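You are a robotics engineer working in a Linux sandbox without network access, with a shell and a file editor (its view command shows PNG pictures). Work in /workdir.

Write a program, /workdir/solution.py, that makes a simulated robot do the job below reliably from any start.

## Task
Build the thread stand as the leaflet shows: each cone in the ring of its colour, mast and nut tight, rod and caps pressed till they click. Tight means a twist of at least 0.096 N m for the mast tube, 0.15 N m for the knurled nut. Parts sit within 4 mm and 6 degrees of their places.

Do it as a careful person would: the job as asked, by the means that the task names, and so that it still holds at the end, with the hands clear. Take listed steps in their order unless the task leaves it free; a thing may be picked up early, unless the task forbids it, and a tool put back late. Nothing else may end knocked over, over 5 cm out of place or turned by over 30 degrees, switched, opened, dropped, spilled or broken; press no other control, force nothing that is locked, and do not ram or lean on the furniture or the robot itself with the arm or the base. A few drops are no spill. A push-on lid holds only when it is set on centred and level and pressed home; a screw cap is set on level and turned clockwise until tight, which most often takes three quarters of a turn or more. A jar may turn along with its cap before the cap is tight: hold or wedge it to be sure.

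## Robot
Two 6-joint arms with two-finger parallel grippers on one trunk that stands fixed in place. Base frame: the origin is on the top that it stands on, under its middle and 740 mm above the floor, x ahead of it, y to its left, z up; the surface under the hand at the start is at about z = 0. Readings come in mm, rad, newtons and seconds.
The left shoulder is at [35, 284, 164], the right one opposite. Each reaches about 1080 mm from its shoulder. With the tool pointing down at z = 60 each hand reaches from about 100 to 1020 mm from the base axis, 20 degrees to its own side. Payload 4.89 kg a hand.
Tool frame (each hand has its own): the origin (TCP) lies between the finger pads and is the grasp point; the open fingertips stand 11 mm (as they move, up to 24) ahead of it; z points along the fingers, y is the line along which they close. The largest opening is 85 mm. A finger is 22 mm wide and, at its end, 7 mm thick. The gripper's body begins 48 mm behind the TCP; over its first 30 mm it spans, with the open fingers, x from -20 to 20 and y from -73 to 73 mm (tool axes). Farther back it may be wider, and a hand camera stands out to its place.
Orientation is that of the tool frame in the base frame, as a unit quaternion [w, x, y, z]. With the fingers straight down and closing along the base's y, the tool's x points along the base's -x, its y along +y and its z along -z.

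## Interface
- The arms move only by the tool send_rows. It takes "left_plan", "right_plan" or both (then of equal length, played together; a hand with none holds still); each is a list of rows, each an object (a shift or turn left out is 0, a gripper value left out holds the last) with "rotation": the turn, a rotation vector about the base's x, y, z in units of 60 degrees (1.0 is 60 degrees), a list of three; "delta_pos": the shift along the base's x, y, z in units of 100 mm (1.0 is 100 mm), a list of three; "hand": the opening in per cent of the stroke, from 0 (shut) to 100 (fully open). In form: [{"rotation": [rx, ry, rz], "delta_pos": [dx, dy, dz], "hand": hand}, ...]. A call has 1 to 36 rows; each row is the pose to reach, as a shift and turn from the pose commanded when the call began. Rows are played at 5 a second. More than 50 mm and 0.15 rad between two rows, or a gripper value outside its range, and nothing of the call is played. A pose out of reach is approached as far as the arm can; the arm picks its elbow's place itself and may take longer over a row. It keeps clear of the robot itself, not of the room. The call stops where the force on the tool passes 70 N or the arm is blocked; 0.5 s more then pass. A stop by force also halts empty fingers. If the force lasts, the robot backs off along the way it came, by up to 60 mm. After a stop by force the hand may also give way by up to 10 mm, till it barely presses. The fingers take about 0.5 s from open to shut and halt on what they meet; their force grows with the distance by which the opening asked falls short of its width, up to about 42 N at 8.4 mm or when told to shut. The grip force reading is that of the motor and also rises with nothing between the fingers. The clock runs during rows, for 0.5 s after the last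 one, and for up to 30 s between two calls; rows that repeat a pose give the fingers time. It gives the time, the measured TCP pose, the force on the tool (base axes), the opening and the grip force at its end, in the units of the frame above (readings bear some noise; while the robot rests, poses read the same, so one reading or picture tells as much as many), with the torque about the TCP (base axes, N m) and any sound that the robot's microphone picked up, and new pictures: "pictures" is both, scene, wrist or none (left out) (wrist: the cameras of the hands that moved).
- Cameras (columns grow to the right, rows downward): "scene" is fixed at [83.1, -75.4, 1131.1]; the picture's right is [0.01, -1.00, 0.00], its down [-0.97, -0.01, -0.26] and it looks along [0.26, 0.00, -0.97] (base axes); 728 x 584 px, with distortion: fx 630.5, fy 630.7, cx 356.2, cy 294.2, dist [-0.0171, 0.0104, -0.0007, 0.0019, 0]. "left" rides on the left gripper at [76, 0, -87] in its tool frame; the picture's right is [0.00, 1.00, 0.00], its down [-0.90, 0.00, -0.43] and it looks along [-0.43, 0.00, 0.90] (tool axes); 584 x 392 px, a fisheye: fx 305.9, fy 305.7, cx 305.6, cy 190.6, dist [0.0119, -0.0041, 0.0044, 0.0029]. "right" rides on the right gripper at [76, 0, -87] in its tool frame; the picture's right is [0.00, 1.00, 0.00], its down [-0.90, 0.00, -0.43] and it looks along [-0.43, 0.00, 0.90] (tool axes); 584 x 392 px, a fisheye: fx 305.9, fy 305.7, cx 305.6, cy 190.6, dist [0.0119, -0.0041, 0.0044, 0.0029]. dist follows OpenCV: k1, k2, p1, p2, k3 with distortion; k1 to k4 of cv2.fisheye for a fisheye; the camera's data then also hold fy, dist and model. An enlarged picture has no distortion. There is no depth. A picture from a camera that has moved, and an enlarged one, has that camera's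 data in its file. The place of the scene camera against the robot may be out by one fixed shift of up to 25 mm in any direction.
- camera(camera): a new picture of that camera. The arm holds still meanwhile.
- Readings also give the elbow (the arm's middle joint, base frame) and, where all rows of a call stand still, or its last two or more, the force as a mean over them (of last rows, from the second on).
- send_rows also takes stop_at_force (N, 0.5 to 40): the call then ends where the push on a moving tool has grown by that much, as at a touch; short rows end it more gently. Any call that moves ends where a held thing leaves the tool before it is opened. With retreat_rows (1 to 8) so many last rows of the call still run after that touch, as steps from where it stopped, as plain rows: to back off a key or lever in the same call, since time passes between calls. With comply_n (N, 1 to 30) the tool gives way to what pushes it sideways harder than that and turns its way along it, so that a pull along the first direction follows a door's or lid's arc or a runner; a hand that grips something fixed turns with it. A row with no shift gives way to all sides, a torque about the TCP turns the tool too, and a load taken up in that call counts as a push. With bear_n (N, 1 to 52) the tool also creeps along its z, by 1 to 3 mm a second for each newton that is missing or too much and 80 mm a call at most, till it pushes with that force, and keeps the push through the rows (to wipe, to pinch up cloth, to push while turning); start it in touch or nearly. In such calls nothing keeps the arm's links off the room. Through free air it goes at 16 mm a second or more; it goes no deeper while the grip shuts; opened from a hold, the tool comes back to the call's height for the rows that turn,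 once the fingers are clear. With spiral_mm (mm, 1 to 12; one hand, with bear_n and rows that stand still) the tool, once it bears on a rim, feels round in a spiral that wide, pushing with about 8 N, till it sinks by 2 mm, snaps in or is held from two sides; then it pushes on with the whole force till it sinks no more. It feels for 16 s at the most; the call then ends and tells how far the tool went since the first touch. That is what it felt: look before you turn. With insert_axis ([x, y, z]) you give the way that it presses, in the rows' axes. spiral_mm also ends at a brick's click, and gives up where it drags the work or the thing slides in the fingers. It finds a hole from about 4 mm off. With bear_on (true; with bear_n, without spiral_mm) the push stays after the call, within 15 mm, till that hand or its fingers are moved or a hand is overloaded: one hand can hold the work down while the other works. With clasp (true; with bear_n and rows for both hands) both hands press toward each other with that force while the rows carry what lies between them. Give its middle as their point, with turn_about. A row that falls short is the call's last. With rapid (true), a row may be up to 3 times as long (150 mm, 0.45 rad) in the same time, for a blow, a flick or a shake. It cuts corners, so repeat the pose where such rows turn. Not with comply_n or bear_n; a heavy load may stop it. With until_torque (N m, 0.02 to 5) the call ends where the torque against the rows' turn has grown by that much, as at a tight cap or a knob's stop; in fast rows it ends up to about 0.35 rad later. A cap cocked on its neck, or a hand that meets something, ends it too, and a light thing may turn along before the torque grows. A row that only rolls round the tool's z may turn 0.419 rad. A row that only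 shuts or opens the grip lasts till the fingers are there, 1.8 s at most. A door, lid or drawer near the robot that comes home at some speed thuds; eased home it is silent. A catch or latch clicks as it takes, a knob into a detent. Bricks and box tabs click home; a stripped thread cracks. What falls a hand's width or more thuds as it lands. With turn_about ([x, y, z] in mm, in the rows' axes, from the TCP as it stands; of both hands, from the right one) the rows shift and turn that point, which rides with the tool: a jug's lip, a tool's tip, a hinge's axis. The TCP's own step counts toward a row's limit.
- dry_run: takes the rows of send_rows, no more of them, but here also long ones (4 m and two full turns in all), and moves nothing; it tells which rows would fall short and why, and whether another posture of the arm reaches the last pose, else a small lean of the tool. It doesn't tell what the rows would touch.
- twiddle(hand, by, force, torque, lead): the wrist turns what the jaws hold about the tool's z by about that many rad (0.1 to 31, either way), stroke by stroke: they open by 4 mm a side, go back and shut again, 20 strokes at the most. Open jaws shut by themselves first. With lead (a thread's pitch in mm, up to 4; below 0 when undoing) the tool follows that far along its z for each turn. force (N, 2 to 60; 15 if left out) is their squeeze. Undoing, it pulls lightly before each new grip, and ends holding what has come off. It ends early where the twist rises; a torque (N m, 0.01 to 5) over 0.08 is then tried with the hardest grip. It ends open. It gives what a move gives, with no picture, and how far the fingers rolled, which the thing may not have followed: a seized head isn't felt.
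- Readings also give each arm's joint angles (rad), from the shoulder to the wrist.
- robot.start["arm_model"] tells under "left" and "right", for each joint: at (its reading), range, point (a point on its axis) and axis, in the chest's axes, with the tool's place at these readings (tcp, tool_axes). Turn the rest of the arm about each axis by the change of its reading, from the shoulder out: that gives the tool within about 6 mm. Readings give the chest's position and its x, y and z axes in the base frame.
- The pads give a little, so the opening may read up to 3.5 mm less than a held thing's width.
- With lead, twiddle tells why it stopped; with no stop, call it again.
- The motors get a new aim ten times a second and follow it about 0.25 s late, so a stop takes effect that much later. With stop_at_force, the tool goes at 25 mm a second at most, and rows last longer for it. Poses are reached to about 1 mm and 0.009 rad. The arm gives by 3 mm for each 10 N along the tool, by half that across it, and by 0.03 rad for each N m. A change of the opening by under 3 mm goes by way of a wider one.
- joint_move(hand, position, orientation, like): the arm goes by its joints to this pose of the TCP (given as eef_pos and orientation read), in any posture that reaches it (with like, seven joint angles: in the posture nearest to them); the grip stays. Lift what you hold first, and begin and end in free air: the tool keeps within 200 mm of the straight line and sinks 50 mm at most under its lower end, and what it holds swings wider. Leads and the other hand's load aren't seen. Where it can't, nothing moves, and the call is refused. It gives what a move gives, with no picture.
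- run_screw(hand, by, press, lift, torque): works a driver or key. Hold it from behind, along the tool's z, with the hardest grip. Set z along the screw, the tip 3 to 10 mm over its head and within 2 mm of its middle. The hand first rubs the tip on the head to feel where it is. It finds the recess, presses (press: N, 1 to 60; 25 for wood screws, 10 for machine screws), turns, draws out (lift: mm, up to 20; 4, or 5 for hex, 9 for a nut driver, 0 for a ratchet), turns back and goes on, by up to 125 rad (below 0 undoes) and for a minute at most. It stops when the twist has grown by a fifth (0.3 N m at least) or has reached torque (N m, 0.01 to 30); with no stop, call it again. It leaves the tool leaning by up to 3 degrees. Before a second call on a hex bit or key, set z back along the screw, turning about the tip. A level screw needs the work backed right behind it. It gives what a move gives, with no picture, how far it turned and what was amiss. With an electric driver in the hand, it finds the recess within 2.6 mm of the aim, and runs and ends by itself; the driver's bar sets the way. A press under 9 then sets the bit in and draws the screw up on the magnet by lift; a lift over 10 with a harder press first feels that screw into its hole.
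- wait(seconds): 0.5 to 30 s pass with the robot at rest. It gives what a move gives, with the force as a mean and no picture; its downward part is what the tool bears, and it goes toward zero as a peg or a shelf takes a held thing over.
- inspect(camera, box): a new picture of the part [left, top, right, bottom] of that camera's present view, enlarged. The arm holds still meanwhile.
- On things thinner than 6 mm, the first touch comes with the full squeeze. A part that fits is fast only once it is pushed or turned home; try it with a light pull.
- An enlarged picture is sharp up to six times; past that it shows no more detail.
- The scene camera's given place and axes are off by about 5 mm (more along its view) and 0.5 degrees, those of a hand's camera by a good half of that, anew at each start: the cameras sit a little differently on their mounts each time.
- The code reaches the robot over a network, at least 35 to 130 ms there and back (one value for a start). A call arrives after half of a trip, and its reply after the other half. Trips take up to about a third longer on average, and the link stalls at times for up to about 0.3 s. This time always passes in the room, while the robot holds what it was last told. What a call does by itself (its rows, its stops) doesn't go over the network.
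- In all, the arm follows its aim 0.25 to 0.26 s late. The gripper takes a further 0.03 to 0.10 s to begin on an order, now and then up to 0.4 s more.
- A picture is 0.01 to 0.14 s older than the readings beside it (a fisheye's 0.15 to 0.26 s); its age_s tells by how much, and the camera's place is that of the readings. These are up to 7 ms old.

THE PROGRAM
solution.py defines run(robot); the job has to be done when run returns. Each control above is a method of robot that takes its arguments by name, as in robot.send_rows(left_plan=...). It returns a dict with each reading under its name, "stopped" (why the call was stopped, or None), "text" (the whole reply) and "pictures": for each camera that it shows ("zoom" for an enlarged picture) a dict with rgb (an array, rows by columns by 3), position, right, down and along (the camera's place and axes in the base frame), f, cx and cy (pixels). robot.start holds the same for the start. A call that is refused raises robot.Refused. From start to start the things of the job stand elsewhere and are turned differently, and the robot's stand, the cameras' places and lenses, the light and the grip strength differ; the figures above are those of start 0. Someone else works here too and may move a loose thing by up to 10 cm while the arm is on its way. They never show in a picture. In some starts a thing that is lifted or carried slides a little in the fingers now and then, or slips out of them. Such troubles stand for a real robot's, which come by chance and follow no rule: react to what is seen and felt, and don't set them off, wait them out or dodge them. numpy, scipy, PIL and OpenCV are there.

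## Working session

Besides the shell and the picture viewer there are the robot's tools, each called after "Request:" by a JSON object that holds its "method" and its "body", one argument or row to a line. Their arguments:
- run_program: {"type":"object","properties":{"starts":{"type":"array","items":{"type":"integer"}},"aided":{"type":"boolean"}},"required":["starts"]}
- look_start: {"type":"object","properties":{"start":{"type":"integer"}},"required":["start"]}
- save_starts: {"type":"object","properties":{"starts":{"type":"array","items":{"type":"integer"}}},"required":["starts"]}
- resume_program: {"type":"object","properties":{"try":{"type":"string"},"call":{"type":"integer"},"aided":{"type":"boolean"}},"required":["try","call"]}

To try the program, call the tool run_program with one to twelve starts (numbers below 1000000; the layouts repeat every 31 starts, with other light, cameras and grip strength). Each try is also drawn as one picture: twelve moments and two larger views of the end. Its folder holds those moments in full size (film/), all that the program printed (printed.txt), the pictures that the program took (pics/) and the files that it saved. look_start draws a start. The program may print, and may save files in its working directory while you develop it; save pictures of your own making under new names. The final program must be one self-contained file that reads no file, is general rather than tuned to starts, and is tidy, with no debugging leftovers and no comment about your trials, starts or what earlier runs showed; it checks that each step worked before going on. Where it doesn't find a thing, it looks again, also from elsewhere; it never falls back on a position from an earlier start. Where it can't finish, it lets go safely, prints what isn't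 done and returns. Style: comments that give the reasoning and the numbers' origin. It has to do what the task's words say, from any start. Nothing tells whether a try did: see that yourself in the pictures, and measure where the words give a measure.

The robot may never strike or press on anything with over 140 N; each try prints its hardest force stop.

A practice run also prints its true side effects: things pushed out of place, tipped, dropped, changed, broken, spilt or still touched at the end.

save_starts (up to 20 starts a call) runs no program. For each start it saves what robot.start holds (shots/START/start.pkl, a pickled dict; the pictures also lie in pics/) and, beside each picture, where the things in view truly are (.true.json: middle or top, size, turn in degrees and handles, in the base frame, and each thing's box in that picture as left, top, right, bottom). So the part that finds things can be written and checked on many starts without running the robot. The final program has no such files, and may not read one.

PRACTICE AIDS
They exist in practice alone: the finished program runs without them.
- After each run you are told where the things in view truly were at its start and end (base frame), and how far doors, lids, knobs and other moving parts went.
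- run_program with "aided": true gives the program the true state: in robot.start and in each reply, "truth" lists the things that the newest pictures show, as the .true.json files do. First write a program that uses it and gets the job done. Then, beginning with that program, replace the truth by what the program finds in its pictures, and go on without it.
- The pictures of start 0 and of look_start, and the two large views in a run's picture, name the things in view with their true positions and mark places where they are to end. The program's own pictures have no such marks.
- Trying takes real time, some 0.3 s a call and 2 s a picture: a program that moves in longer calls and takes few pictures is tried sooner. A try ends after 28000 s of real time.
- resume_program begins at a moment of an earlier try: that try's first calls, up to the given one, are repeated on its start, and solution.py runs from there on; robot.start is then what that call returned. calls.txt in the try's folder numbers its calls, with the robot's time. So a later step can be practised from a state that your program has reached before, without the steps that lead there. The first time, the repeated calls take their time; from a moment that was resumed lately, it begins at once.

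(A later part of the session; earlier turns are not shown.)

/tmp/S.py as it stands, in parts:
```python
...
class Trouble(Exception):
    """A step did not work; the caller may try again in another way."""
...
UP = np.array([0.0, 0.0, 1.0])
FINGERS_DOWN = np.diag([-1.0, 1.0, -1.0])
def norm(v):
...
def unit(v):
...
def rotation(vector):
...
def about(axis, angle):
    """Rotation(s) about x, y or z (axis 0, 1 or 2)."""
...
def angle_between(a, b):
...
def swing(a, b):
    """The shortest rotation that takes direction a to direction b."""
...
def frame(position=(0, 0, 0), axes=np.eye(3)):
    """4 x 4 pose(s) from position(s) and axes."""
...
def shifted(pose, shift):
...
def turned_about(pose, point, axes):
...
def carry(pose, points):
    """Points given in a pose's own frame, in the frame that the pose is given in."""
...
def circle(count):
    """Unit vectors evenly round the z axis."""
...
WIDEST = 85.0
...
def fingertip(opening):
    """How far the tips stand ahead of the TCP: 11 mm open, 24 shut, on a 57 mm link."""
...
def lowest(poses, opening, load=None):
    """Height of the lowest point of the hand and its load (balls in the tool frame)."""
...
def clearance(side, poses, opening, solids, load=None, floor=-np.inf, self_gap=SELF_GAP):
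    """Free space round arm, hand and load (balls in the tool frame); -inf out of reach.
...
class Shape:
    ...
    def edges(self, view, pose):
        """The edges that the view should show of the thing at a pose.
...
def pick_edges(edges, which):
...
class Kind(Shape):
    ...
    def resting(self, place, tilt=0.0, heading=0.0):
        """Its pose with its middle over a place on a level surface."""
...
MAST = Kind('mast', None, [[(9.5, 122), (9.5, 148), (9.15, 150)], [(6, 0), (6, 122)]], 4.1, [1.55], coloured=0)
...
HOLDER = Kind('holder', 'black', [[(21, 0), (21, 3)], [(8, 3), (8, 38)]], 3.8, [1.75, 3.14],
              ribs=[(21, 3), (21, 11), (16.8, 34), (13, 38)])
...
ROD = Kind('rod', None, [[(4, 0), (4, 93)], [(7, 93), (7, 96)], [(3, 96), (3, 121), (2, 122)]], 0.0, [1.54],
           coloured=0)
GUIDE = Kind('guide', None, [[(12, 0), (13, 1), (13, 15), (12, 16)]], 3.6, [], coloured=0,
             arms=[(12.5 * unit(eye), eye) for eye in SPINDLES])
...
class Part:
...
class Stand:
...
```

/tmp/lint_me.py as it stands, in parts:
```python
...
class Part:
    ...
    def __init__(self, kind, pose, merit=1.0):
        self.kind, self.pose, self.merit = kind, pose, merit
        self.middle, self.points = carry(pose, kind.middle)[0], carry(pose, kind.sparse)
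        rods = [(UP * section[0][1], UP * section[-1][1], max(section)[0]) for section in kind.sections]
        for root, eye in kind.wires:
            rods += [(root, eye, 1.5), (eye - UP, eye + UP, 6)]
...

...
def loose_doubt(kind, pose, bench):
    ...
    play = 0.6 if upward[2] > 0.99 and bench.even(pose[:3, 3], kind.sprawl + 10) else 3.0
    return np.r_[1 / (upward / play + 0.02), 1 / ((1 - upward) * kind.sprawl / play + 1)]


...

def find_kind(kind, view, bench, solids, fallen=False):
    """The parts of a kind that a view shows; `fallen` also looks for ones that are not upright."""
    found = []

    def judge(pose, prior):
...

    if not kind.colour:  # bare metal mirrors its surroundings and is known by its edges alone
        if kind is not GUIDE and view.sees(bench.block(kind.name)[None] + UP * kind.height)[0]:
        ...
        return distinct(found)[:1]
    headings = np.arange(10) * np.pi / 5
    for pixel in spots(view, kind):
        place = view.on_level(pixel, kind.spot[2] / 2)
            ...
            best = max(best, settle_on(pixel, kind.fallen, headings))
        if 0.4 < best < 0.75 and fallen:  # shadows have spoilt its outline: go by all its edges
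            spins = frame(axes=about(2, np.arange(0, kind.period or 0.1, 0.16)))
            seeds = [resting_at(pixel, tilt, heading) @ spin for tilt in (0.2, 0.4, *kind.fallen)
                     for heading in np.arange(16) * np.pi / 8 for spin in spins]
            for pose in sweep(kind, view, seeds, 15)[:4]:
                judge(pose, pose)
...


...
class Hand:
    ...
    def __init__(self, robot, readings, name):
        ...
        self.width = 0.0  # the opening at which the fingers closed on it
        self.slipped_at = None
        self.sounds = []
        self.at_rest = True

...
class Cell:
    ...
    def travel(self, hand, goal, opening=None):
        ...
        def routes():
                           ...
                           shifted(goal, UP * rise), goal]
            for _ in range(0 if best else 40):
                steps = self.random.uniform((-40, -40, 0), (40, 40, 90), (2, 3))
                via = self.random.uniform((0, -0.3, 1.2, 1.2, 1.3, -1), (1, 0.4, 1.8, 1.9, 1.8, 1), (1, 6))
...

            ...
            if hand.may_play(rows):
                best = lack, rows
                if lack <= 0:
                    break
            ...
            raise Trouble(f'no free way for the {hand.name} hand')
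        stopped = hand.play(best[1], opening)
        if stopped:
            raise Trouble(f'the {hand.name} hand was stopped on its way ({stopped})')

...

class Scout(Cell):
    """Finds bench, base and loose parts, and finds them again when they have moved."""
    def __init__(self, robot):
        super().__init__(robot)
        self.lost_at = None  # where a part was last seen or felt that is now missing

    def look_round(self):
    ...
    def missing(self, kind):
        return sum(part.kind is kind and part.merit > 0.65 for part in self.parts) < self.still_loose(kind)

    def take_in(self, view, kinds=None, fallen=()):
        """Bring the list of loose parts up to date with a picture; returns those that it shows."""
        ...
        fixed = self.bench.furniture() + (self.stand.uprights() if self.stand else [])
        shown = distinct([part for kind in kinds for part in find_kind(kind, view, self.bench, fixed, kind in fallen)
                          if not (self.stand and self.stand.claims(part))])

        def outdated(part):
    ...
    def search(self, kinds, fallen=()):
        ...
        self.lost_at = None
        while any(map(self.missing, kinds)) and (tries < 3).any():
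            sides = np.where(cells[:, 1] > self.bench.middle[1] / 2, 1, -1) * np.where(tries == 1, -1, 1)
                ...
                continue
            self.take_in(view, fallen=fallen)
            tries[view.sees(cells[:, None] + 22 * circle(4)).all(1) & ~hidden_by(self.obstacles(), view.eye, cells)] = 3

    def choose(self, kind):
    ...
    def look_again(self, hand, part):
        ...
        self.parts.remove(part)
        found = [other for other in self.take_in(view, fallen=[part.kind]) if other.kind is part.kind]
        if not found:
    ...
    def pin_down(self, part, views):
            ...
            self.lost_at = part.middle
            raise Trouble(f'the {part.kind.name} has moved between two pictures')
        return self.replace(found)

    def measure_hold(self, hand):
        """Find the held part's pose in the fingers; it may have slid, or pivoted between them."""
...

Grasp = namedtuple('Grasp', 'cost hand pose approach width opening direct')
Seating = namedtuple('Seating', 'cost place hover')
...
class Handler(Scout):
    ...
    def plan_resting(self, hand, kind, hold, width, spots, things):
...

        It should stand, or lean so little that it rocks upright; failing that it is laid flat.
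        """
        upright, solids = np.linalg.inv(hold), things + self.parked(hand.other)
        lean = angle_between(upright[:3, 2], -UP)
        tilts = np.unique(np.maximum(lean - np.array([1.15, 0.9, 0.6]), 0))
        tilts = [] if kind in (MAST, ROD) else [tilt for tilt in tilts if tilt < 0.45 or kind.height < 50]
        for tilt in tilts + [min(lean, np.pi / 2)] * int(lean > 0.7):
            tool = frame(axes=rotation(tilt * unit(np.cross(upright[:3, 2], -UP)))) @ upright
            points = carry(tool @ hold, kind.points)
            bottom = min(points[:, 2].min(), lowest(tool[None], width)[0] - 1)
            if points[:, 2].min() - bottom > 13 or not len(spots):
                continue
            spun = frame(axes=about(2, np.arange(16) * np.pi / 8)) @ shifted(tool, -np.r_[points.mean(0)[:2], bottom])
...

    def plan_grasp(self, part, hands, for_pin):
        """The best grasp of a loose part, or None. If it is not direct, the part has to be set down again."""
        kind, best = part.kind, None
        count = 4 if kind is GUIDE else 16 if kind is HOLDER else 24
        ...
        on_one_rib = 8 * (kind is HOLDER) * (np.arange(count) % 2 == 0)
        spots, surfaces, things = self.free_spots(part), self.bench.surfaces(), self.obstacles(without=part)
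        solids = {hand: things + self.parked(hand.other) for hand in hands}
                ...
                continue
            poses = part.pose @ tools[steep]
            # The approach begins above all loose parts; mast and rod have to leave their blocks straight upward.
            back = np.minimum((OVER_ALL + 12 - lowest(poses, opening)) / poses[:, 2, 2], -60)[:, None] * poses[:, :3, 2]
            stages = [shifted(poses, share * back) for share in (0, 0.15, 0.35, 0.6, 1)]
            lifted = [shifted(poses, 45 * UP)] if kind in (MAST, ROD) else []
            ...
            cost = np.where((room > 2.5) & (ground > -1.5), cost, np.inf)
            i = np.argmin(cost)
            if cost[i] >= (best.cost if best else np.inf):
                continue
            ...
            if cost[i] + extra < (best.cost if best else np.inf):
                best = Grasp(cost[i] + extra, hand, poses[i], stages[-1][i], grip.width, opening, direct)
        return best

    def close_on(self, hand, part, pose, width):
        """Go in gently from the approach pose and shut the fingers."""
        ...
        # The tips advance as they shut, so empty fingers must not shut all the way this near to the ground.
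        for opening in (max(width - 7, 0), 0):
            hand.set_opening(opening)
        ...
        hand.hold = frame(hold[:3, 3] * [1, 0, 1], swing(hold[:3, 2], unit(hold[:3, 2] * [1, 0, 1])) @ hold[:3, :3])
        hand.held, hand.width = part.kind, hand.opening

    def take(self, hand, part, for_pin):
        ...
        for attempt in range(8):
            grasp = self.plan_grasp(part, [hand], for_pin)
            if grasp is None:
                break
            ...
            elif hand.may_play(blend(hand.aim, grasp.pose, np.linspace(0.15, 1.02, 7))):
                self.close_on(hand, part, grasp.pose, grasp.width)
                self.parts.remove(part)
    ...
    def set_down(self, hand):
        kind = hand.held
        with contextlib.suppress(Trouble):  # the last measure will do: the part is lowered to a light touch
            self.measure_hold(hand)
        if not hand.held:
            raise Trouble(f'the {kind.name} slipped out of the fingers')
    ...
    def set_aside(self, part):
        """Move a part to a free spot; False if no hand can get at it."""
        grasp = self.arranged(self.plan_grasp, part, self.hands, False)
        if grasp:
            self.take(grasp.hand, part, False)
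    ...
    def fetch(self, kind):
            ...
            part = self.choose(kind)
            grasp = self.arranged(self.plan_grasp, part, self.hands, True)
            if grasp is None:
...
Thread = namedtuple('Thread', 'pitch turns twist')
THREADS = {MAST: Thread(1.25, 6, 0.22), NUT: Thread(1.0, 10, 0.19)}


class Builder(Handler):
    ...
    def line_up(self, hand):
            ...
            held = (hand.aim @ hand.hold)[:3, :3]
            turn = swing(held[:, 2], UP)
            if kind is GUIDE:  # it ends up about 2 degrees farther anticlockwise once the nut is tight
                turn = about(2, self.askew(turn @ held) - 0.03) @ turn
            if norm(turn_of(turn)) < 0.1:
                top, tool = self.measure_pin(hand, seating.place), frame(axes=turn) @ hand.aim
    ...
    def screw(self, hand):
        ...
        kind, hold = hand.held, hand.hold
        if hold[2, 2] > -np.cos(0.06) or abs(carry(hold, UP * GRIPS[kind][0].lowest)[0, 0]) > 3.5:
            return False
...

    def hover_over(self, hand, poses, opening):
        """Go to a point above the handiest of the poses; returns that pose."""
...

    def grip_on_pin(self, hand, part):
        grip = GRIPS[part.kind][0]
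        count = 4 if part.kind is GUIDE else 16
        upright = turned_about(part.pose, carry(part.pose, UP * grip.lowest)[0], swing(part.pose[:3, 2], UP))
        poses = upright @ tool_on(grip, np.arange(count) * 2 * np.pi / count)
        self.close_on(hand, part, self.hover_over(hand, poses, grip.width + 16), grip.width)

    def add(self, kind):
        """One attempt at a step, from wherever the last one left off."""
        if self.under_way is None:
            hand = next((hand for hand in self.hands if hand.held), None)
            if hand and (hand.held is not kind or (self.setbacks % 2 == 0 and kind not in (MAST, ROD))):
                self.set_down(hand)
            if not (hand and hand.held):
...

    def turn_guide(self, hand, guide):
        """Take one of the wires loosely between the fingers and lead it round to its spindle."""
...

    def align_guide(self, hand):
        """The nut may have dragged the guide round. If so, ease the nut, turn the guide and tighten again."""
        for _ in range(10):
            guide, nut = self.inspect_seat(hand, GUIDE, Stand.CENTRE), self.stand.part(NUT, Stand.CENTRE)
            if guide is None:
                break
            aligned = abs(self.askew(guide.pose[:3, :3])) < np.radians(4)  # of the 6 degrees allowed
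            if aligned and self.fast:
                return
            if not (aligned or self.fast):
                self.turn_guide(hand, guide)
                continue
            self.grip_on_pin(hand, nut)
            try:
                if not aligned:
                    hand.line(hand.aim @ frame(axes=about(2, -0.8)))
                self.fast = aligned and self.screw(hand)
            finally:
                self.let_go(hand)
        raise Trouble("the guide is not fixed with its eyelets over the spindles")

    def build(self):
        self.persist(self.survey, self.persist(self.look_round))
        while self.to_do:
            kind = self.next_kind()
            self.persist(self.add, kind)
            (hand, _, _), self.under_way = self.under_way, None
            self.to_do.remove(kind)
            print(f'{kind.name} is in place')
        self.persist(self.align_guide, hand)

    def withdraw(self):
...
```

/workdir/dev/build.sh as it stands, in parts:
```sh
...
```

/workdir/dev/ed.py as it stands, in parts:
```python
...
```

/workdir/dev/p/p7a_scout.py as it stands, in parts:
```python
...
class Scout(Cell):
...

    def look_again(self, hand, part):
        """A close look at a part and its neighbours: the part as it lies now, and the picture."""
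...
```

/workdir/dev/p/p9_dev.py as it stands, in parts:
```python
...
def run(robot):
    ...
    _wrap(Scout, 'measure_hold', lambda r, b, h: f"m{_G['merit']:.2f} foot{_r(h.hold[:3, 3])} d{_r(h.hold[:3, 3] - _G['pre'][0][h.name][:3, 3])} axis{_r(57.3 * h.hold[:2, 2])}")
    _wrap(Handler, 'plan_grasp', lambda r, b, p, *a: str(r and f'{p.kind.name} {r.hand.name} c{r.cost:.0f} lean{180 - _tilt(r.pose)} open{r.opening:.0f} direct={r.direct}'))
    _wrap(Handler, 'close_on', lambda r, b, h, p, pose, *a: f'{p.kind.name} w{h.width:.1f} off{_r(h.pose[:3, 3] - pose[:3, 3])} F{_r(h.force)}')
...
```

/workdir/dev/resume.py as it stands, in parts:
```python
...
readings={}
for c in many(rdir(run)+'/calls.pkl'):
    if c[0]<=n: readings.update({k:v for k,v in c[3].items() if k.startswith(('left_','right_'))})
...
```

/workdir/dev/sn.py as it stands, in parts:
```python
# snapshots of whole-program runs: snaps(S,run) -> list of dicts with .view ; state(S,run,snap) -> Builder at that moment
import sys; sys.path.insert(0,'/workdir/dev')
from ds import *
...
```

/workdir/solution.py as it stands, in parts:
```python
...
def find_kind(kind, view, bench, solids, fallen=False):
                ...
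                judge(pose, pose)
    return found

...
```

View /tmp/m.png

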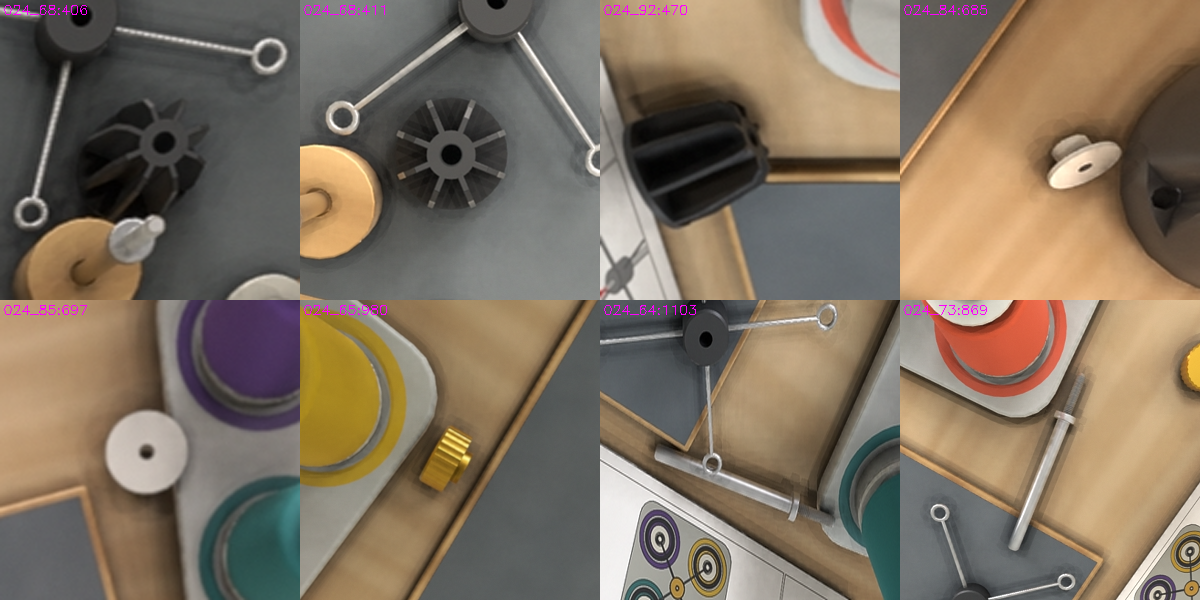

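```bash
cd /workdir && export OMP_NUM_THREADS=1 OPENBLAS_NUM_THREADS=1; python3 - <<'EOF'
import sys; sys.path.insert(0,'/workdir/dev')
from sn import *
S=build()
for s in snaps('024_68'):
    if s['n']>400 and s['who']=='look_again':
        v=view(S,s); pt=np.array([439,-254,27.])
        if not v.sees(pt[None])[0]: continue
        b,h=state(S,s)
        sp=S.spots(v,S.HOLDER); d=[round(float(np.linalg.norm(v.on_level(p,27)-pt))) for p in sp]
        pose=S.HOLDER.resting(np.array([439,-254,8.])); pose=S.close_fit(S.HOLDER,[v],pose,pose,S.loose_doubt(S.HOLDER,pose,b.bench))
        e=S.HOLDER.edges(v,pose); e=S.pick_edges(e,e.paint>0); i,o=[v.colours(e.points+k*e.normals) for k in(-2.5,2.5)]
        print(s['n'],'spots',d,'support',np.round(S.support(S.HOLDER,v,pose),2),S.has_colour(S.HOLDER,v,pose),'outline',round(S.outline_match(S.HOLDER,v,pose),2),np.median(i,0).round(),np.median(o,0).round(),[P(p) for p in S.find_kind(S.HOLDER,v,b.bench,b.bench.furniture(),True)])
C=many(rdir('024_92')+'/calls.pkl'); s=snaps('024_92')[-1]; b,h=state(S,s)
for c in C: b.left.readings.update({k:v for k,v in c[3].items() if k.startswith(('left_','right_'))})
for h in b.hands: h.aim=h.pose; print(h.name,h.pose[:3,3],h.joints.round(2),np.round(b.swing_range(h),2),[b.park_pose(h,x)[:3,3].round() for x in (-1,0,.9)])
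print([P(p) for p in b.parts])
EOF
tail -32 runs/024_start92/out.txt | grep -v '^  ' | uniq | cut -c1-100 | head
```

```text
411 spots [10, 53, 60, 102, 96] support [0.92 1.  ] True outline 0.79 [58. 56. 55.] [75. 77. 75.] []
521 spots [10, 122, 43, 106, 61, 71] support [0.93 1.  ] True outline 0.79 [53. 52. 51.] [70. 71. 70.] []
530 spots [9, 42, 108, 127, 62, 73] support [0.89 1.  ] True outline 0.79 [52. 50. 48.] [67. 67. 66.] []
601 spots [10, 50, 97] support [0.91 1.  ] True outline 0.79 [53. 52. 50.] [67. 67. 66.] []
765 spots [9, 47, 61, 47] support [0.91 1.  ] True outline 0.78 [56. 55. 53.] [68. 70. 68.] []
838 spots [8, 47, 49, 67, 79, 102] support [0.91 1.  ] True outline 0.78 [49. 46. 42.] [56. 56. 52.] ['holder[437, -266, 27] t180 m0.54']
left [-86.6 792.2 419.6] [-2.29 -0.25  1.6   1.35  1.57  0.  ] [-2.35  1.7 ] [array([377., 665., 420.]), array([276., 286., 657.]), array([ 89., 167., 657.])]
right [-17.1 364.3 403.5] [1.54 0.55 0.83 1.72 1.7  1.79] [-2.45  5.53] [array([ 369., -405.,  381.]), array([ 276., -286.,  657.]), array([  89., -167.,  657.])]
['cap[175, -12, 9] t1 m0.92', 'cap[327, -373, 9] t0 m0.91', 'guide[453, -42, 13] t1 m0.91', 'rod[466, -195, 69] t3 m0.89', 'holder[89, -166, 19] t0 m0.88', 'holder[165, -284, 19] t0 m0.88', 'nut[227, 448, 18] t2 m0.88', 'cap[170, -93, 9] t1 m0.88', 'cap[277, -197, 17] t1 m0.86', 'red cone[500, 448, 58] t0 m0.86', 'purple cone[403, 524, 58] t0 m0.84', 'teal cone[182, 607, 50] t0 m0.84', 'yellow cone[456, 645, 50] t1 m0.79', 'holder[507, 250, 22] t101 m0.58']
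[527 948s] plan_grasp holder left c92 lean18 open49 direct=True 
[527 948s] plan_grasp holder left c92 lean18 open59 direct=True 
setback: no room for the left hand at its goal
[527 948s] plan_grasp holder right c40 lean30 open59 direct=True 
setback: no free way for the right hand
Stopped: nine attempts failed. Not in place: holder, holder, holder, red cone, teal cone, yellow con
setback: no room for the left hand at its goal
[527 948s] CRASH Traceback (most recent call last):
RuntimeError: dev limit
```

```bash
cd /workdir && export OMP_NUM_THREADS=1 OPENBLAS_NUM_THREADS=1; python3 - <<'EOF'
import sys; sys.path.insert(0,'/workdir/dev')
from sn import *
S=build()
C=many(rdir('024_92')+'/calls.pkl'); s=snaps('024_92')[-1]; b,h=state(S,s)
print(s['n'],[(c[0],c[1],[k for k in c[2]][0]) for c in C[-9:]])
for c in C: b.left.readings.update({k:v for k,v in c[3].items() if k.startswith(('left_','right_'))})
h=b.right
print(h.aim[:3,3],h.pose[:3,3])
sol=b.bench.surfaces()+b.obstacles()+b.arm_solids(h.other,h.other.pose)
for name,corners in (('direct',[h.aim,b.park_pose(h,-1)]),('up',[h.aim,S.shifted(h.aim,200*S.UP)]),('x',[h.aim,S.shifted(h.aim,np.array([200,0,50]))])):
    p=S.joint_path(h.side,corners)
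    if p is not None: print(name,b.room(h,p[:40:3],85,sol).round(), S.clearance(h.side,p[:40:3],85,[]).round())
EOF
```

```text
527 [(519, 'inspect', 'camera'), (520, 'dry_run', 'left_plan'), (521, 'send_rows', 'left_plan'), (522, 'dry_run', 'right_plan'), (523, 'send_rows', 'right_plan'), (524, 'send_rows', 'right_plan'), (525, 'wait', 'seconds'), (526, 'wait', 'seconds'), (527, 'inspect', 'camera')]
[-16.86 364.27 403.93] [-17.1 364.3 403.5]
direct [ 22.   6. -13. -34. -51. -63. -68. -65. -55. -40. -22.  -9.   4.  20.] [40. 40. 40. 40. 40. 40. 40. 40. 40. 40. 40. 40. 40. 40.]
x [  22.    1.  -21.  -43.  -67.  -91. -111. -121. -111.] [40. 40. 40. 40. 40. 40. 40. 40. 40.]
```

```bash
cd /workdir && cp -r dev/p dev/p_024 && cat > /tmp/e.py <<'EOF'
import sys; sys.path.insert(0,'/workdir/dev')
from ed import *
# ---- finding
sub('p4', """    return np.r_[1 / (upward / play + 0.02), 1 / ((1 - upward) * kind.sprawl / play + 1)]
""", """    lever = kind.sprawl if upward[2] > 0.5 else np.array([kind.span, kind.span, kind.sprawl])
    return np.r_[1 / (upward / play + 0.02), 1 / ((1 - upward) * lever / play + 1)]
""")
sub('p4', '''def find_kind(kind, view, bench, solids, fallen=False):
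    """The parts of a kind that a view shows; `fallen` also looks for ones that are not upright."""
    found = []
''', '''def find_kind(kind, view, bench, solids, fallen=False, last_seen=None):
    """The parts of a kind that a view shows; `fallen` also looks for ones that are not upright."""
    found = []
    spins = frame(axes=about(2, np.arange(0, kind.period or 0.1, 0.16)))
''')
cut('p4', "    if not kind.colour:  # bare metal", "    headings = np.arange(10)", '''    def doubtful():
        return not any(part.merit > 0.75 for part in found)

    if last_seen is not None:
        for pose in sweep(kind, view, last_seen @ spins, 15)[:1]:
            judge(pose, pose)
    if not kind.colour:  # bare metal mirrors its surroundings and is known by its edges alone
        if kind is not GUIDE and view.sees(bench.block(kind.name)[None] + UP * kind.height)[0]:
            sweep_twice([kind.resting(bench.block(kind.name))], 25, [0.0])
        if kind is GUIDE or (fallen and doubtful()):
            centre = view.on_level(view.size / 2, TRAY_TOP / 2)
            sweep_twice([kind.resting(centre, sum(kind.fallen), heading)
                         for heading in np.arange(0, kind.period or 2 * np.pi, 0.06)],
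                        min(280, int(0.55 * view.size[0] / view.scale(centre))), np.linspace(-0.06, 0.06, 9))
        if kind is not GUIDE and fallen and not found:  # the tray may have been moved, with the block on it
            places = level_grid(bench.block(kind.name)[:2], (100, 100), 50, TRAY_TOP).reshape(-1, 3)
            sweep_twice([kind.resting(place) for place in places], 27, [0.0])
        return distinct(found)[:1]
''')
sub('p4', """            spins = frame(axes=about(2, np.arange(0, kind.period or 0.1, 0.16)))
            seeds = [resting_at(pixel, tilt, heading) @ spin for tilt in (0.2, 0.4, *kind.fallen)
                     for heading in np.arange(16) * np.pi / 8 for spin in spins]
""", """            seeds = [resting_at(pixel, tilt, heading) @ spin for tilt in (0.0, 0.2, 0.4, *kind.fallen)
                     for heading in np.arange(16 if 0 < tilt < 3 else 1) * np.pi / 8 for spin in spins]
""")
sub('p4', "    for pixel in spots(view, kind):", "    for rank, pixel in enumerate(spots(view, kind)):")
sub('p4', "        if 0.4 < best < 0.75 and fallen:  # shadows have spoilt its outline: go by all its edges",
          "        if fallen and best < 0.75 and (best > 0.4 or rank == 0):  # shadows spoil its outline: go by all edges")
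# ---- scout
sub('p7a', "    def take_in(self, view, kinds=None, fallen=()):", "    def take_in(self, view, kinds=None, fallen=(), last_seen=None):")
sub('p7a', """        shown = distinct([part for kind in kinds for part in find_kind(kind, view, self.bench, fixed, kind in fallen)
                          if not (self.stand and self.stand.claims(part))])
""", """        shown = [find_kind(kind, view, self.bench, fixed, *(True, last_seen) * (kind in fallen)) for kind in kinds]
        shown = distinct([part for part in sum(shown, []) if not (self.stand and self.stand.claims(part))])
""")
sub('p7a', "        found = [other for other in self.take_in(view, fallen=[part.kind]) if other.kind is part.kind]",
           "        found = [other for other in self.take_in(view, None, [part.kind], part.pose) if other.kind is part.kind]")
sub('p7a', """        self.lost_at = None
        while any""", """        while any""")
sub('p7a', """            self.take_in(view, fallen=fallen)
            tries[view.sees(cells[:, None] + 22 * circle(4)).all(1) & ~hidden_by(self.obstacles(), view.eye, cells)] = 3
""", """            shown = self.take_in(view, fallen=fallen)
            tries[view.sees(cells[:, None] + 22 * circle(4)).all(1) & ~hidden_by(self.obstacles(), view.eye, cells)] = 3
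            for part in shown:
                if part.kind in fallen and part.merit < SURE and part in self.parts and self.missing(part.kind):
                    with contextlib.suppress(Trouble):
                        self.look_again(hand, part)
        self.lost_at = None
""")
sub('p7a', "part.merit > 0.65 for part", "part.merit >= SURE for part")
sub('p7a', "class Scout(Cell):", """SURE = 0.65  # shadows and the leaflet's drawings reach merits of about 0.6


class Scout(Cell):""")
sub('p7a', """            raise Trouble(f'the {part.kind.name} has moved between two pictures')
""", """            raise Trouble(f'the {part.kind.name} has moved between two pictures')
        if part.kind.height < 50 and found.pose[2, 2] > np.cos(0.07):  # any edge here would tilt it by more
            found = Part(part.kind, turned_about(found.pose, found.middle, swing(found.pose[:3, 2], UP)), found.merit)
""")
# ---- travel: retrace
sub('p5', "        self.slipped_at = None\n", "        self.makeshift = None  # the tool's axes, if the part was gripped just as it lay\n        self.slipped_at = None\n        self.trail = []  # the corners of its last way through free air, backward\n")
sub('p6', """            for _ in range(0 if best else 40):
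""", """            for count, rise in itertools.product(range(2, 0 if best else len(hand.trail) + 1), (0, 120)):
                yield [start, *hand.trail[:count], shifted(goal, UP * rise), goal]  # out of a corner as it came in
            for _ in range(0 if best else 40):
""")
sub('p6', "                best = lack, rows\n", "                best = lack, rows, corners[::-1]\n")
sub('p6', "        stopped = hand.play(best[1], opening)\n", "        _, rows, hand.trail = best\n        stopped = hand.play(rows, opening)\n")
# ---- handler
sub('p7b', "'cost hand pose approach width opening direct')", "'cost hand pose approach width opening direct makeshift')")
cut('p7b', "        It should stand, or lean so little", "            points = carry(tool @ hold", '''        It should stand, or lean so little that it rocks upright; failing that it is laid flat.
        From a makeshift grip it is put down as it was found.
        """
        upright, solids = np.linalg.inv(hold), things + self.parked(hand.other)
        lean, hinge = angle_between(upright[:3, 2], -UP), unit(np.cross(upright[:3, 2], -UP))
        tilts = np.unique(np.maximum(lean - np.array([1.15, 0.9, 0.6]), 0))
        tilts = [] if kind in (MAST, ROD) else [tilt for tilt in tilts if tilt < 0.45 or kind.height < 50]
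        ways = [(tilt, frame(axes=rotation(tilt * hinge)) @ upright) for tilt in tilts + [np.pi / 2] * int(lean > 0.7)]
        if hand.held and hand.makeshift is not None:
            ways = [(0.0, frame(axes=hand.makeshift))]
        for tilt, tool in ways:
''')
cut('p7b', "    def plan_grasp(self", "        kind, best = part.kind, None", '''    def rate_grasps(self, hand, kind, poses, width, opening, solids):
        """Costs of grasp poses, endless where there is no room, and the poses from which they are approached."""
        # The approach begins above all loose parts; mast and rod have to leave their blocks straight upward.
        back = np.minimum((OVER_ALL + 12 - lowest(poses, opening)) / poses[:, 2, 2], -60)[:, None] * poses[:, :3, 2]
        stages = [shifted(poses, share * back) for share in (0, 0.15, 0.35, 0.6, 1)]
        lifted = [shifted(poses, 45 * UP)] if kind in (MAST, ROD) else []
        room = self.least_room(hand, stages + lifted, opening, solids)
        if room.max() < 2.5:
            return np.full(len(poses), np.inf), stages[-1]
        ground = np.min([self.room(hand, poses, spread, self.bench.surfaces())
                         for spread in (width, min(opening + 5, WIDEST))], 0)
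        cost = (0.4 * self.effort(hand, stages[-1]) + self.strain(hand, poses) + 2 * np.maximum(12 - room, 0)
                + 8 * np.maximum(0.5 - ground, 0) + 30 * np.abs(poses[:, 2, 1]))
        return np.where((room > 2.5) & (ground > -1.5), cost, np.inf), stages[-1]

    def plan_makeshift(self, part, solids):
        """Any grip at all on a part that has got into a corner, only to carry it into the open."""
        kind, points, grasps = part.kind, carry(part.pose, part.kind.points), []
        leans, rolls, depths = np.array(list(itertools.product(
            np.arange(-3, 4) * 0.28, np.arange(-2, 3) * 0.25, (2, 6, 11)))).T
        for height in np.linspace(0, kind.height, int(kind.height / 30) + 3)[1:-1]:
            centre, turns = carry(part.pose, UP * height)[0], about(2, np.arange(24) * np.pi / 12)
            bands = [local[np.abs(local[:, 0]) < 12, 1] for local in (points - centre) @ turns]
            widths = np.array([np.ptp(band) for band in bands])
            for hand, i in itertools.product(solids, np.flatnonzero(widths < min(2.2 * widths.min(), 70))):
                axes, opening = turns[i] @ about(0, rolls) @ about(1, leans) @ FINGERS_DOWN, widths[i] + 13
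                between = centre + turns[i][:, 1] * (bands[i].min() + widths[i] / 2)
                poses = frame(between - axes[..., 2] * (fingertip(widths[i]) - depths)[:, None], axes)
                cost, approaches = self.rate_grasps(hand, kind, poses, widths[i], opening, solids[hand] + part.solids)
                cost += 220 + 1.5 * (widths[i] - widths.min()) - 2 * depths + abs(height - kind.height / 2) / 3
                j = np.argmin(cost)
                if cost[j] < np.inf:
                    grasps.append(Grasp(cost[j], hand, poses[j], approaches[j], widths[i], opening, False, True))
        return min(grasps, key=lambda grasp: grasp.cost, default=None)

    def plan_grasp(self, part, hands, for_pin):
        """The best grasp of a loose part, or None. If it is not direct, the part has to be set down again."""
''')
sub('p7b', "        spots, surfaces, things = self.free_spots(part), self.bench.surfaces(), self.obstacles(without=part)",
           "        spots, things = self.free_spots(part), self.obstacles(without=part)")
cut('p7b', "            poses = part.pose @ tools[steep]\n", "            i = np.argmin(cost)\n            if cost[i] >=", '''            poses = part.pose @ tools[steep]
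            cost, approaches = self.rate_grasps(hand, kind, poses, grip.width, opening, solids[hand])
            cost += fixed_cost + on_one_rib[steep]
''')
sub('p7b', """poses[i], stages[-1][i], grip.width, opening, direct)
        return best
""", """poses[i], approaches[i], grip.width, opening, direct, False)
        in_block = kind in (MAST, ROD) and part.pose[2, 2] > 0.9
        return best if best or in_block else self.plan_makeshift(part, solids)
""")
sub('p7b', "    def close_on(self, hand, part, pose, width):", "    def close_on(self, hand, part, pose, width, makeshift=False):")
cut('p7b', "        for opening in (max(width - 7, 0), 0):", "        hand.held, hand.width = part.kind", '''        least = 0.4 * width if makeshift else max(width - 5, width / 2)
        for opening in (max(least - 2, 0), 0):
            hand.set_opening(opening)
            if not least < hand.opening < min(width + 5, 1.5 * width):
                shut_at = hand.opening
                hand.set_opening(min(max(width, shut_at) + LET_GO, WIDEST))
                raise Trouble(f'the fingers shut to {shut_at:.0f} mm, not on the {part.kind.name}')
        hold = np.linalg.inv(hand.pose) @ part.pose
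        if not makeshift:  # the fingers centre the part and bring its axis into their middle plane
            hold = frame(hold[:3, 3] * [1, 0, 1], swing(hold[:3, 2], unit(hold[:3, 2] * [1, 0, 1])) @ hold[:3, :3])
        hand.hold, hand.makeshift = hold, pose[:3, :3] if makeshift else None
''')
sub('p7b', "self.close_on(hand, part, grasp.pose, grasp.width)", "self.close_on(hand, part, grasp.pose, grasp.width, grasp.makeshift)")
sub('p7b', """        with contextlib.suppress(Trouble):  # the last measure will do: the part is lowered to a light touch
            self.measure_hold(hand)
""", """        if hand.makeshift is None:
            with contextlib.suppress(Trouble):  # the last measure will do: the part is lowered to a light touch
                self.measure_hold(hand)
""")
sub('p7b', """        grasp = self.arranged(self.plan_grasp, part, self.hands, False)
""", """        grasp = not part.in_block and self.arranged(self.plan_grasp, part, self.hands, False)
""")
sub('p7b', """        in_block = kind in (MAST, ROD) and part.pose[2, 2] > 0.9
        return best if best or in_block else""", """        return best if best or part.in_block else""")
sub('p2a', """        self.middle, self.points = carry(pose, kind.middle)[0], carry(pose, kind.sparse)
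""", """        self.middle, self.points = carry(pose, kind.middle)[0], carry(pose, kind.sparse)
        self.in_block = kind in (MAST, ROD) and pose[2, 2] > 0.9
""")
# ---- builder
sub('p8', """            if hand and (hand.held is not kind or (self.setbacks % 2 == 0 and kind not in (MAST, ROD))):
""", """            start_afresh = self.setbacks % 2 == 0 and kind not in (MAST, ROD)
            if hand and (hand.held is not kind or hand.makeshift is not None or start_afresh):
""")
sub('p8', """            turn = swing(held[:, 2], UP)
""", """            turn = swing(held[:, 2], UP)
            if kind is NUT and hand.hold[2, 2] < -np.cos(SQUARE):  # it is about the tool's axis that it will be turned
                turn = swing(-hand.aim[:3, 2], UP)
""")
sub('p8', "if hold[2, 2] > -np.cos(0.06) or", "if hold[2, 2] > -np.cos(SQUARE) or")
sub('p8', "NUT: Thread(1.0, 10, 0.19)}\n", "NUT: Thread(1.0, 10, 0.19)}\nSQUARE = 0.06  # a part that leans less than this in the fingers can be turned by the wrist\n")
cut('p8', "    def turn_guide(self", "    def build(self):", '''    def align_guide(self, hand):
        """The nut may have dragged the guide round and clamped it askew.

        Undoing the nut would unscrew the mast. Instead the rod, with guide and nut
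        on it, is drawn out of its click (at about 8 N), turned and pressed home again.
        """
        for _ in range(4):
            guide = self.inspect_seat(hand, GUIDE, Stand.CENTRE)
            if guide is None:
                break
            askew = self.askew(guide.pose[:3, :3])
            if abs(askew) < np.radians(5) and self.fast:  # 6 degrees are allowed; a picture tells it to 0.5
                return
            self.grip_on_pin(hand, self.stand.part(NUT, Stand.CENTRE))
            try:
                for _ in range(6 * self.fast):
                    hand.sounds = []
                    hand.shift(2 * UP)
                    hand.rest()
                    if 'pop' in hand.sounds:
                        self.fast = False
                        break
                if not self.fast:
                    hand.line(turned_about(hand.aim, hand.foot, about(2, askew)))
                    self.fast = self.press(hand)
            finally:
                if hand.held:
                    self.let_go(hand)
        raise Trouble('the guide is not fixed with its eyelets over the spindles')

''')
cut('p8', "    def hover_over(self", "    def add(self, kind):", '''    def grip_on_pin(self, hand, part):
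        grip = GRIPS[part.kind][0]
        count, opening = 4 if part.kind is GUIDE else 16, grip.width + 16
        upright = turned_about(part.pose, carry(part.pose, UP * grip.lowest)[0], swing(part.pose[:3, 2], UP))
        poses = upright @ tool_on(grip, np.arange(count) * 2 * np.pi / count)
        above = shifted(poses, 60 * UP)
        room = self.least_room(hand, [poses, above], opening, self.obstacles() + self.parked(hand.other))
        best = np.argmin(self.effort(hand, poses) + self.strain(hand, poses) + 5 * np.maximum(8 - room, 0))
        self.travel(hand, above[best], opening)
        self.close_on(hand, part, poses[best], grip.width)

''')
sub('p9', "direct={r.direct}'", "direct={r.direct}' + ' MAKESHIFT' * r.makeshift")
EOF
python3 /tmp/e.py; dev/build.sh
export OMP_NUM_THREADS=1 OPENBLAS_NUM_THREADS=1; cat > /tmp/t.py <<'EOF'
import sys,time; sys.path.insert(0,'/workdir/dev')
from sn import *
S=build()
for run,n,word,pt in [('024_68',411,'holder',(439,-254,27)),('024_92',470,'holder',(509,254,18)),('024_84',685,'cap',(152,-378,8)),('024_85',697,'cap',(216,-85,10)),('024_65',980,'nut',(355,258,14)),('024_64',1103,'rod',(509,26,8)),('024_73',869,'rod',(444,21,8)),('024_73',853,'rod',(444,21,8)),('024_63',212,'mast',(533,-424,12)),('024_88',292,'mast',(517,-8,12))]:
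    s,v,b,h=at(S,run,n); K=kinds(S)[word]; t=time.time()
    f=[p for p in b.take_in(v,None,[K]) if p.kind is K]; p=min(f,key=lambda p:np.linalg.norm(p.middle-pt),default=None); t1=time.time()
    g=p and b.arranged(b.plan_grasp,p,b.hands,True)
    print(run,p and P(p),round(t1-t),g and (g.hand.name,round(g.cost),'tilt',round(np.degrees(np.arccos(-g.pose[2,2]))),'w',round(g.width),g.direct,g.makeshift,b.arrangement),round(time.time()-t1),flush=True)
EOF
python3 /tmp/t.py
```

```text
long lines: []
024_68 None 4 None 0
024_92 holder[507, 250, 22] t101 m0.58 10 ('left', 76, 'tilt', 18, 'w', 39, True, False, Arrangement(cost=0, berth=-1.0, self_gap=30.0)) 8
024_84 cap[152, -378, 8] t120 m0.89 6 ('right', 249, 'tilt', 48, 'w', 30, False, True, Arrangement(cost=150, berth=-1.0, self_gap=12.0)) 17
024_85 cap[216, -85, 12] t164 m0.93 5 ('right', 244, 'tilt', 21, 'w', 36, False, True, Arrangement(cost=0, berth=-1.0, self_gap=30.0)) 48
024_65 nut[356, 258, 13] t90 m0.76 1 ('left', 238, 'tilt', 48, 'w', 28, False, True, Arrangement(cost=0, berth=-1.0, self_gap=30.0)) 51
024_64 rod[508, 25, 10] t85 m0.83 4 ('right', 233, 'tilt', 16, 'w', 16, False, True, Arrangement(cost=0, berth=-1.0, self_gap=30.0)) 102
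024_73 rod[444, 21, 11] t89 m0.73 4 ('left', 220, 'tilt', 16, 'w', 10, False, True, Arrangement(cost=0, berth=-1.0, self_gap=30.0)) 205
Still running in the background as job /tmp/bash_jobs.1000/3a89aa7d28fc (pid 8508).
```

```bash
kill -- -$(cat /tmp/bash_jobs.1000/3a89aa7d28fc/pid); cd /workdir && cat > /tmp/e.py <<'EOF'
import sys; sys.path.insert(0,'/workdir/dev')
from ed import *
cut('p7b', "    def plan_makeshift(self", "    def plan_grasp(self", '''    def plan_makeshift(self, part, hands):
        """Any grip at all on a part that has got into a corner, only to carry it into the open; or None."""
        kind, points, options, best = part.kind, carry(part.pose, part.kind.points), [], None
        solids = {hand: self.obstacles() + self.parked(hand.other) for hand in hands if not part.in_block}
        turns = about(2, np.arange(24) * np.pi / 12)
        for height in np.linspace(0, kind.height, int(kind.height / 30) + 3)[1:-1]:
            centre = carry(part.pose, UP * height)[0]
            bands = [local[np.abs(local[:, 0]) < 12, 1] for local in (points - centre) @ turns]  # between the fingers
            least = min(map(np.ptp, bands))
            options += [(1.5 * (np.ptp(band) - least) + abs(height - kind.height / 2) / 2, np.ptp(band), turn,
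                         centre + turn[:, 1] * (band.min() + band.max()) / 2)
                        for band, turn in zip(bands, turns) if np.ptp(band) < min(2 * least, 70)]
        leans, rolls, depths = np.array(list(itertools.product(
            np.arange(-3, 4) * 0.28, np.arange(-2, 3) * 0.25, (2, 6, 11)))).T
        options.sort(key=lambda option: option[0])
        for (fixed_cost, width, turn, between), hand in itertools.product(options, solids):
            if best and fixed_cost > best.cost - 25:
                break
            axes, opening = turn @ about(0, rolls) @ about(1, leans) @ FINGERS_DOWN, width + 13
            poses = frame(between - axes[..., 2] * (fingertip(width) - depths)[:, None], axes)
            cost, approaches = self.rate_grasps(hand, kind, poses, width, opening, solids[hand])
            cost += fixed_cost + 2 * (11 - depths)
            i = np.argmin(cost)
            if cost[i] < (best.cost if best else np.inf):
                best = Grasp(cost[i], hand, poses[i], approaches[i], width, opening, False, True)
        return best

''')
sub('p7b', "        return best if best or part.in_block else self.plan_makeshift(part, solids)\n", '''        return best

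    def plan_any(self, part, for_pin):
        return (self.arranged(self.plan_grasp, part, self.hands, for_pin)
                or self.arranged(self.plan_makeshift, part, self.hands))
''')
sub('p7b', "self.arranged(self.plan_grasp, part, self.hands, False)", "self.plan_any(part, False)")
sub('p7b', "self.arranged(self.plan_grasp, part, self.hands, True)", "self.plan_any(part, True)")
sub('p7b', "grasp = self.plan_grasp(part, [hand], for_pin)\n", "grasp = self.plan_grasp(part, [hand], for_pin) or self.plan_makeshift(part, [hand])\n")
sub('p9', "    _wrap(Handler, 'plan_grasp', lambda", "    for _n in ('plan_grasp', 'plan_makeshift'):\n      _wrap(Handler, _n, lambda")
EOF
python3 /tmp/e.py; dev/build.sh; export OMP_NUM_THREADS=1 OPENBLAS_NUM_THREADS=1; sed -i 's/b.arranged(b.plan_grasp,p,b.hands,True)/b.plan_any(p,True)/' /tmp/t.py; timeout 550 python3 /tmp/t.py | sed 's/Arrangement//' &
python3 - <<'EOF'
import sys; sys.path.insert(0,'/workdir/dev')
from sn import *
S=build()
s,v,b,h=at(S,'024_68',411); K=S.HOLDER
cf=S.close_fit
def c(k,vs,p,*a):
    r=cf(k,vs,p,*a); print('   judge',P(S.Part(K,p)),'->',P(S.Part(K,r,S.support(K,v,r)[0]))); return r
S.close_fit=c
sp=S.spots; S.spots=lambda *a:sp(*a)[:1]
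S.find_kind(K,v,b.bench,b.bench.furniture(),True)
EOF
wait
```

```text
long lines: []
   judge holder[438, -272, 27] t2 m1.00 -> holder[438, -272, 27] t2 m0.45
   judge holder[438, -265, 38] t36 m1.00 -> holder[437, -266, 34] t37 m0.49
   judge holder[438, -262, 35] t24 m1.00 -> holder[438, -263, 33] t24 m0.47
   judge holder[436, -268, 28] t79 m1.00 -> holder[436, -268, 30] t78 m0.50
   judge holder[437, -258, 26] t101 m1.00 -> holder[438, -257, 29] t101 m0.46
   judge holder[439, -254, 27] t180 m1.00 -> holder[440, -254, 27] t180 m0.43
   judge holder[438, -255, 27] t180 m1.00 -> holder[438, -255, 27] t180 m0.44
   judge holder[439, -255, 27] t180 m1.00 -> holder[440, -256, 27] t180 m0.52
   judge holder[439, -255, 27] t180 m1.00 -> holder[440, -255, 27] t180 m0.52
024_68 None 4 None 0
024_92 holder[507, 250, 22] t101 m0.58 10 ('left', 76, 'tilt', 18, 'w', 39, True, False, (cost=0, berth=-1.0, self_gap=30.0)) 8
024_84 cap[152, -378, 8] t120 m0.89 5 ('right', 51, 'tilt', 48, 'w', 30, False, True, (cost=150, berth=-1.0, self_gap=12.0)) 13
024_85 cap[216, -85, 12] t164 m0.93 5 ('right', 46, 'tilt', 21, 'w', 36, False, True, (cost=0, berth=-1.0, self_gap=30.0)) 13
024_65 nut[356, 258, 13] t90 m0.76 2 ('left', 40, 'tilt', 48, 'w', 28, False, True, (cost=0, berth=-1.0, self_gap=30.0)) 16
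024_64 rod[508, 25, 10] t85 m0.83 4 ('right', 38, 'tilt', 0, 'w', 9, False, True, (cost=0, berth=-1.0, self_gap=30.0)) 11
024_73 rod[444, 21, 11] t89 m0.73 5 ('left', 22, 'tilt', 16, 'w', 10, False, True, (cost=0, berth=-1.0, self_gap=30.0)) 18
024_73 rod[443, 24, 10] t89 m0.56 6 ('right', 25, 'tilt', 16, 'w', 10, False, True, (cost=0, berth=-1.0, self_gap=30.0)) 19
024_63 mast[533, -422, 12] t89 m0.74 9 ('right', 28, 'tilt', 0, 'w', 15, False, True, (cost=0, berth=-1.0, self_gap=30.0)) 6
024_88 mast[517, -9, 12] t89 m0.69 9 ('left', 66, 'tilt', 14, 'w', 14, False, True, (cost=0, berth=-1.0, self_gap=30.0)) 29
```

```bash
cd /workdir && cat > /tmp/e.py <<'EOF'
import sys; sys.path.insert(0,'/workdir/dev')
from ed import *
cut('p4', "            seeds = [resting_at(pixel, tilt, heading) @ spin for tilt in (0.0", "    return found", """            for tilt in (0.0, 0.2, 0.4, *kind.fallen):
                seeds = [resting_at(pixel, tilt, heading) @ spin
                         for heading in np.arange(16 if 0 < tilt < 3 else 1) * np.pi / 8 for spin in spins]
                for pose in sweep(kind, view, seeds, 15)[:2 if len(seeds) > 8 else 1]:
                    judge(pose, pose)
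""")
EOF
python3 /tmp/e.py; cat > dev/droptest.py <<'EOF'


def _inject(robot):
    pass


def _true(word):
    return [(t['centre'], t['yaw'], t['tilt']) for t in _G['truth'] or [] if word in t['name']]


_MAX_SETBACKS, _MAX_WALL = 999, _WALL + 500


def _run(robot):
    t0 = _time.time()
    b = Builder(robot)
    rng = np.random.default_rng(int(robot.start['left_eef_pos'][0]))
    b.persist(b.survey, b.persist(b.look_round))
    untouched = []
    choose = Scout.choose

    def chosen(s, kind):
        first = choose(s, kind)
        rest = [p for p in s.parts if p.kind is kind and all(norm(p.middle - m) > 9 for m in untouched)]
        return max(rest, key=lambda p: p.merit) if rest else first
    Scout.choose = chosen

    def get(kind):
        hand = next((hand for hand in b.hands if hand.held), None)
        if hand:
            b.set_down(hand)
        hand = b.fetch(kind)
        b.measure_hold(hand)
        seating = b.replan(b.plan_seating, hand, b.obstacles())
        if not seating:
            raise Trouble('no seating')
        return hand, seating

    def drop(h, seating):
        play = Hand.play

        def played(h, poses, opening=None, **k):
            count = int(rng.integers(2, max(3, min(len(poses), 9))))
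            rows = h._rows(poses[:count])
            rows[-2]['hand'] = float(min(100, 100 * (h.width + 22) / WIDEST))
            h._call('send_rows', **{h.name + '_plan': rows})
            h.aim = poses[count - 1]
            _log('TEST DROP', h.held.name.split()[-1], _r(h.foot))
            return play(h, h.aim[None], 0)
        Hand.play = played
        try:
            b.travel(h, seating.hover)
        except Trouble:
            pass
        Hand.play = play
        b.recover()

    plan = [(MAST, 1)] + [_PLAN[i] for i in rng.permutation(len(_PLAN))]
    for kind, count in plan:
        untouched[:] = []
        try:
            for n in range(count + 1):
                if _time.time() - t0 > _WALL:
                    return
                if n == count and kind in (MAST, ROD):
                    if kind is ROD and (MAST, 4) not in b.stand.on_pins:
                        break
                    b.persist(b.add, kind)
                    b.under_way = None
                    _log('RESULT', kind.name, 'seated', b.setbacks)
                    break
                hand, seating = b.persist(get, kind)
                if n:
                    _log('RESULT', kind.name, 'ok', b.setbacks)
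                else:
                    untouched[:] = [p.middle for p in b.parts if p.kind is kind]
                if n < count:
                    drop(hand, seating)
        except Trouble as trouble:
            _log('RESULT', kind.name, 'FAILED', trouble)
            if b.under_way:
                b.forget()
EOF
dev/build.sh; cat >> solution.py <<'EOF'
_WALL = 2900
_PLAN = [(CAP, 5), (HOLDER, 3), (NUT, 2), (ROD, 2), (CONES['red'], 1), (PAD, 1)]
EOF
cat dev/droptest.py >> solution.py
```

```text
long lines: []
```

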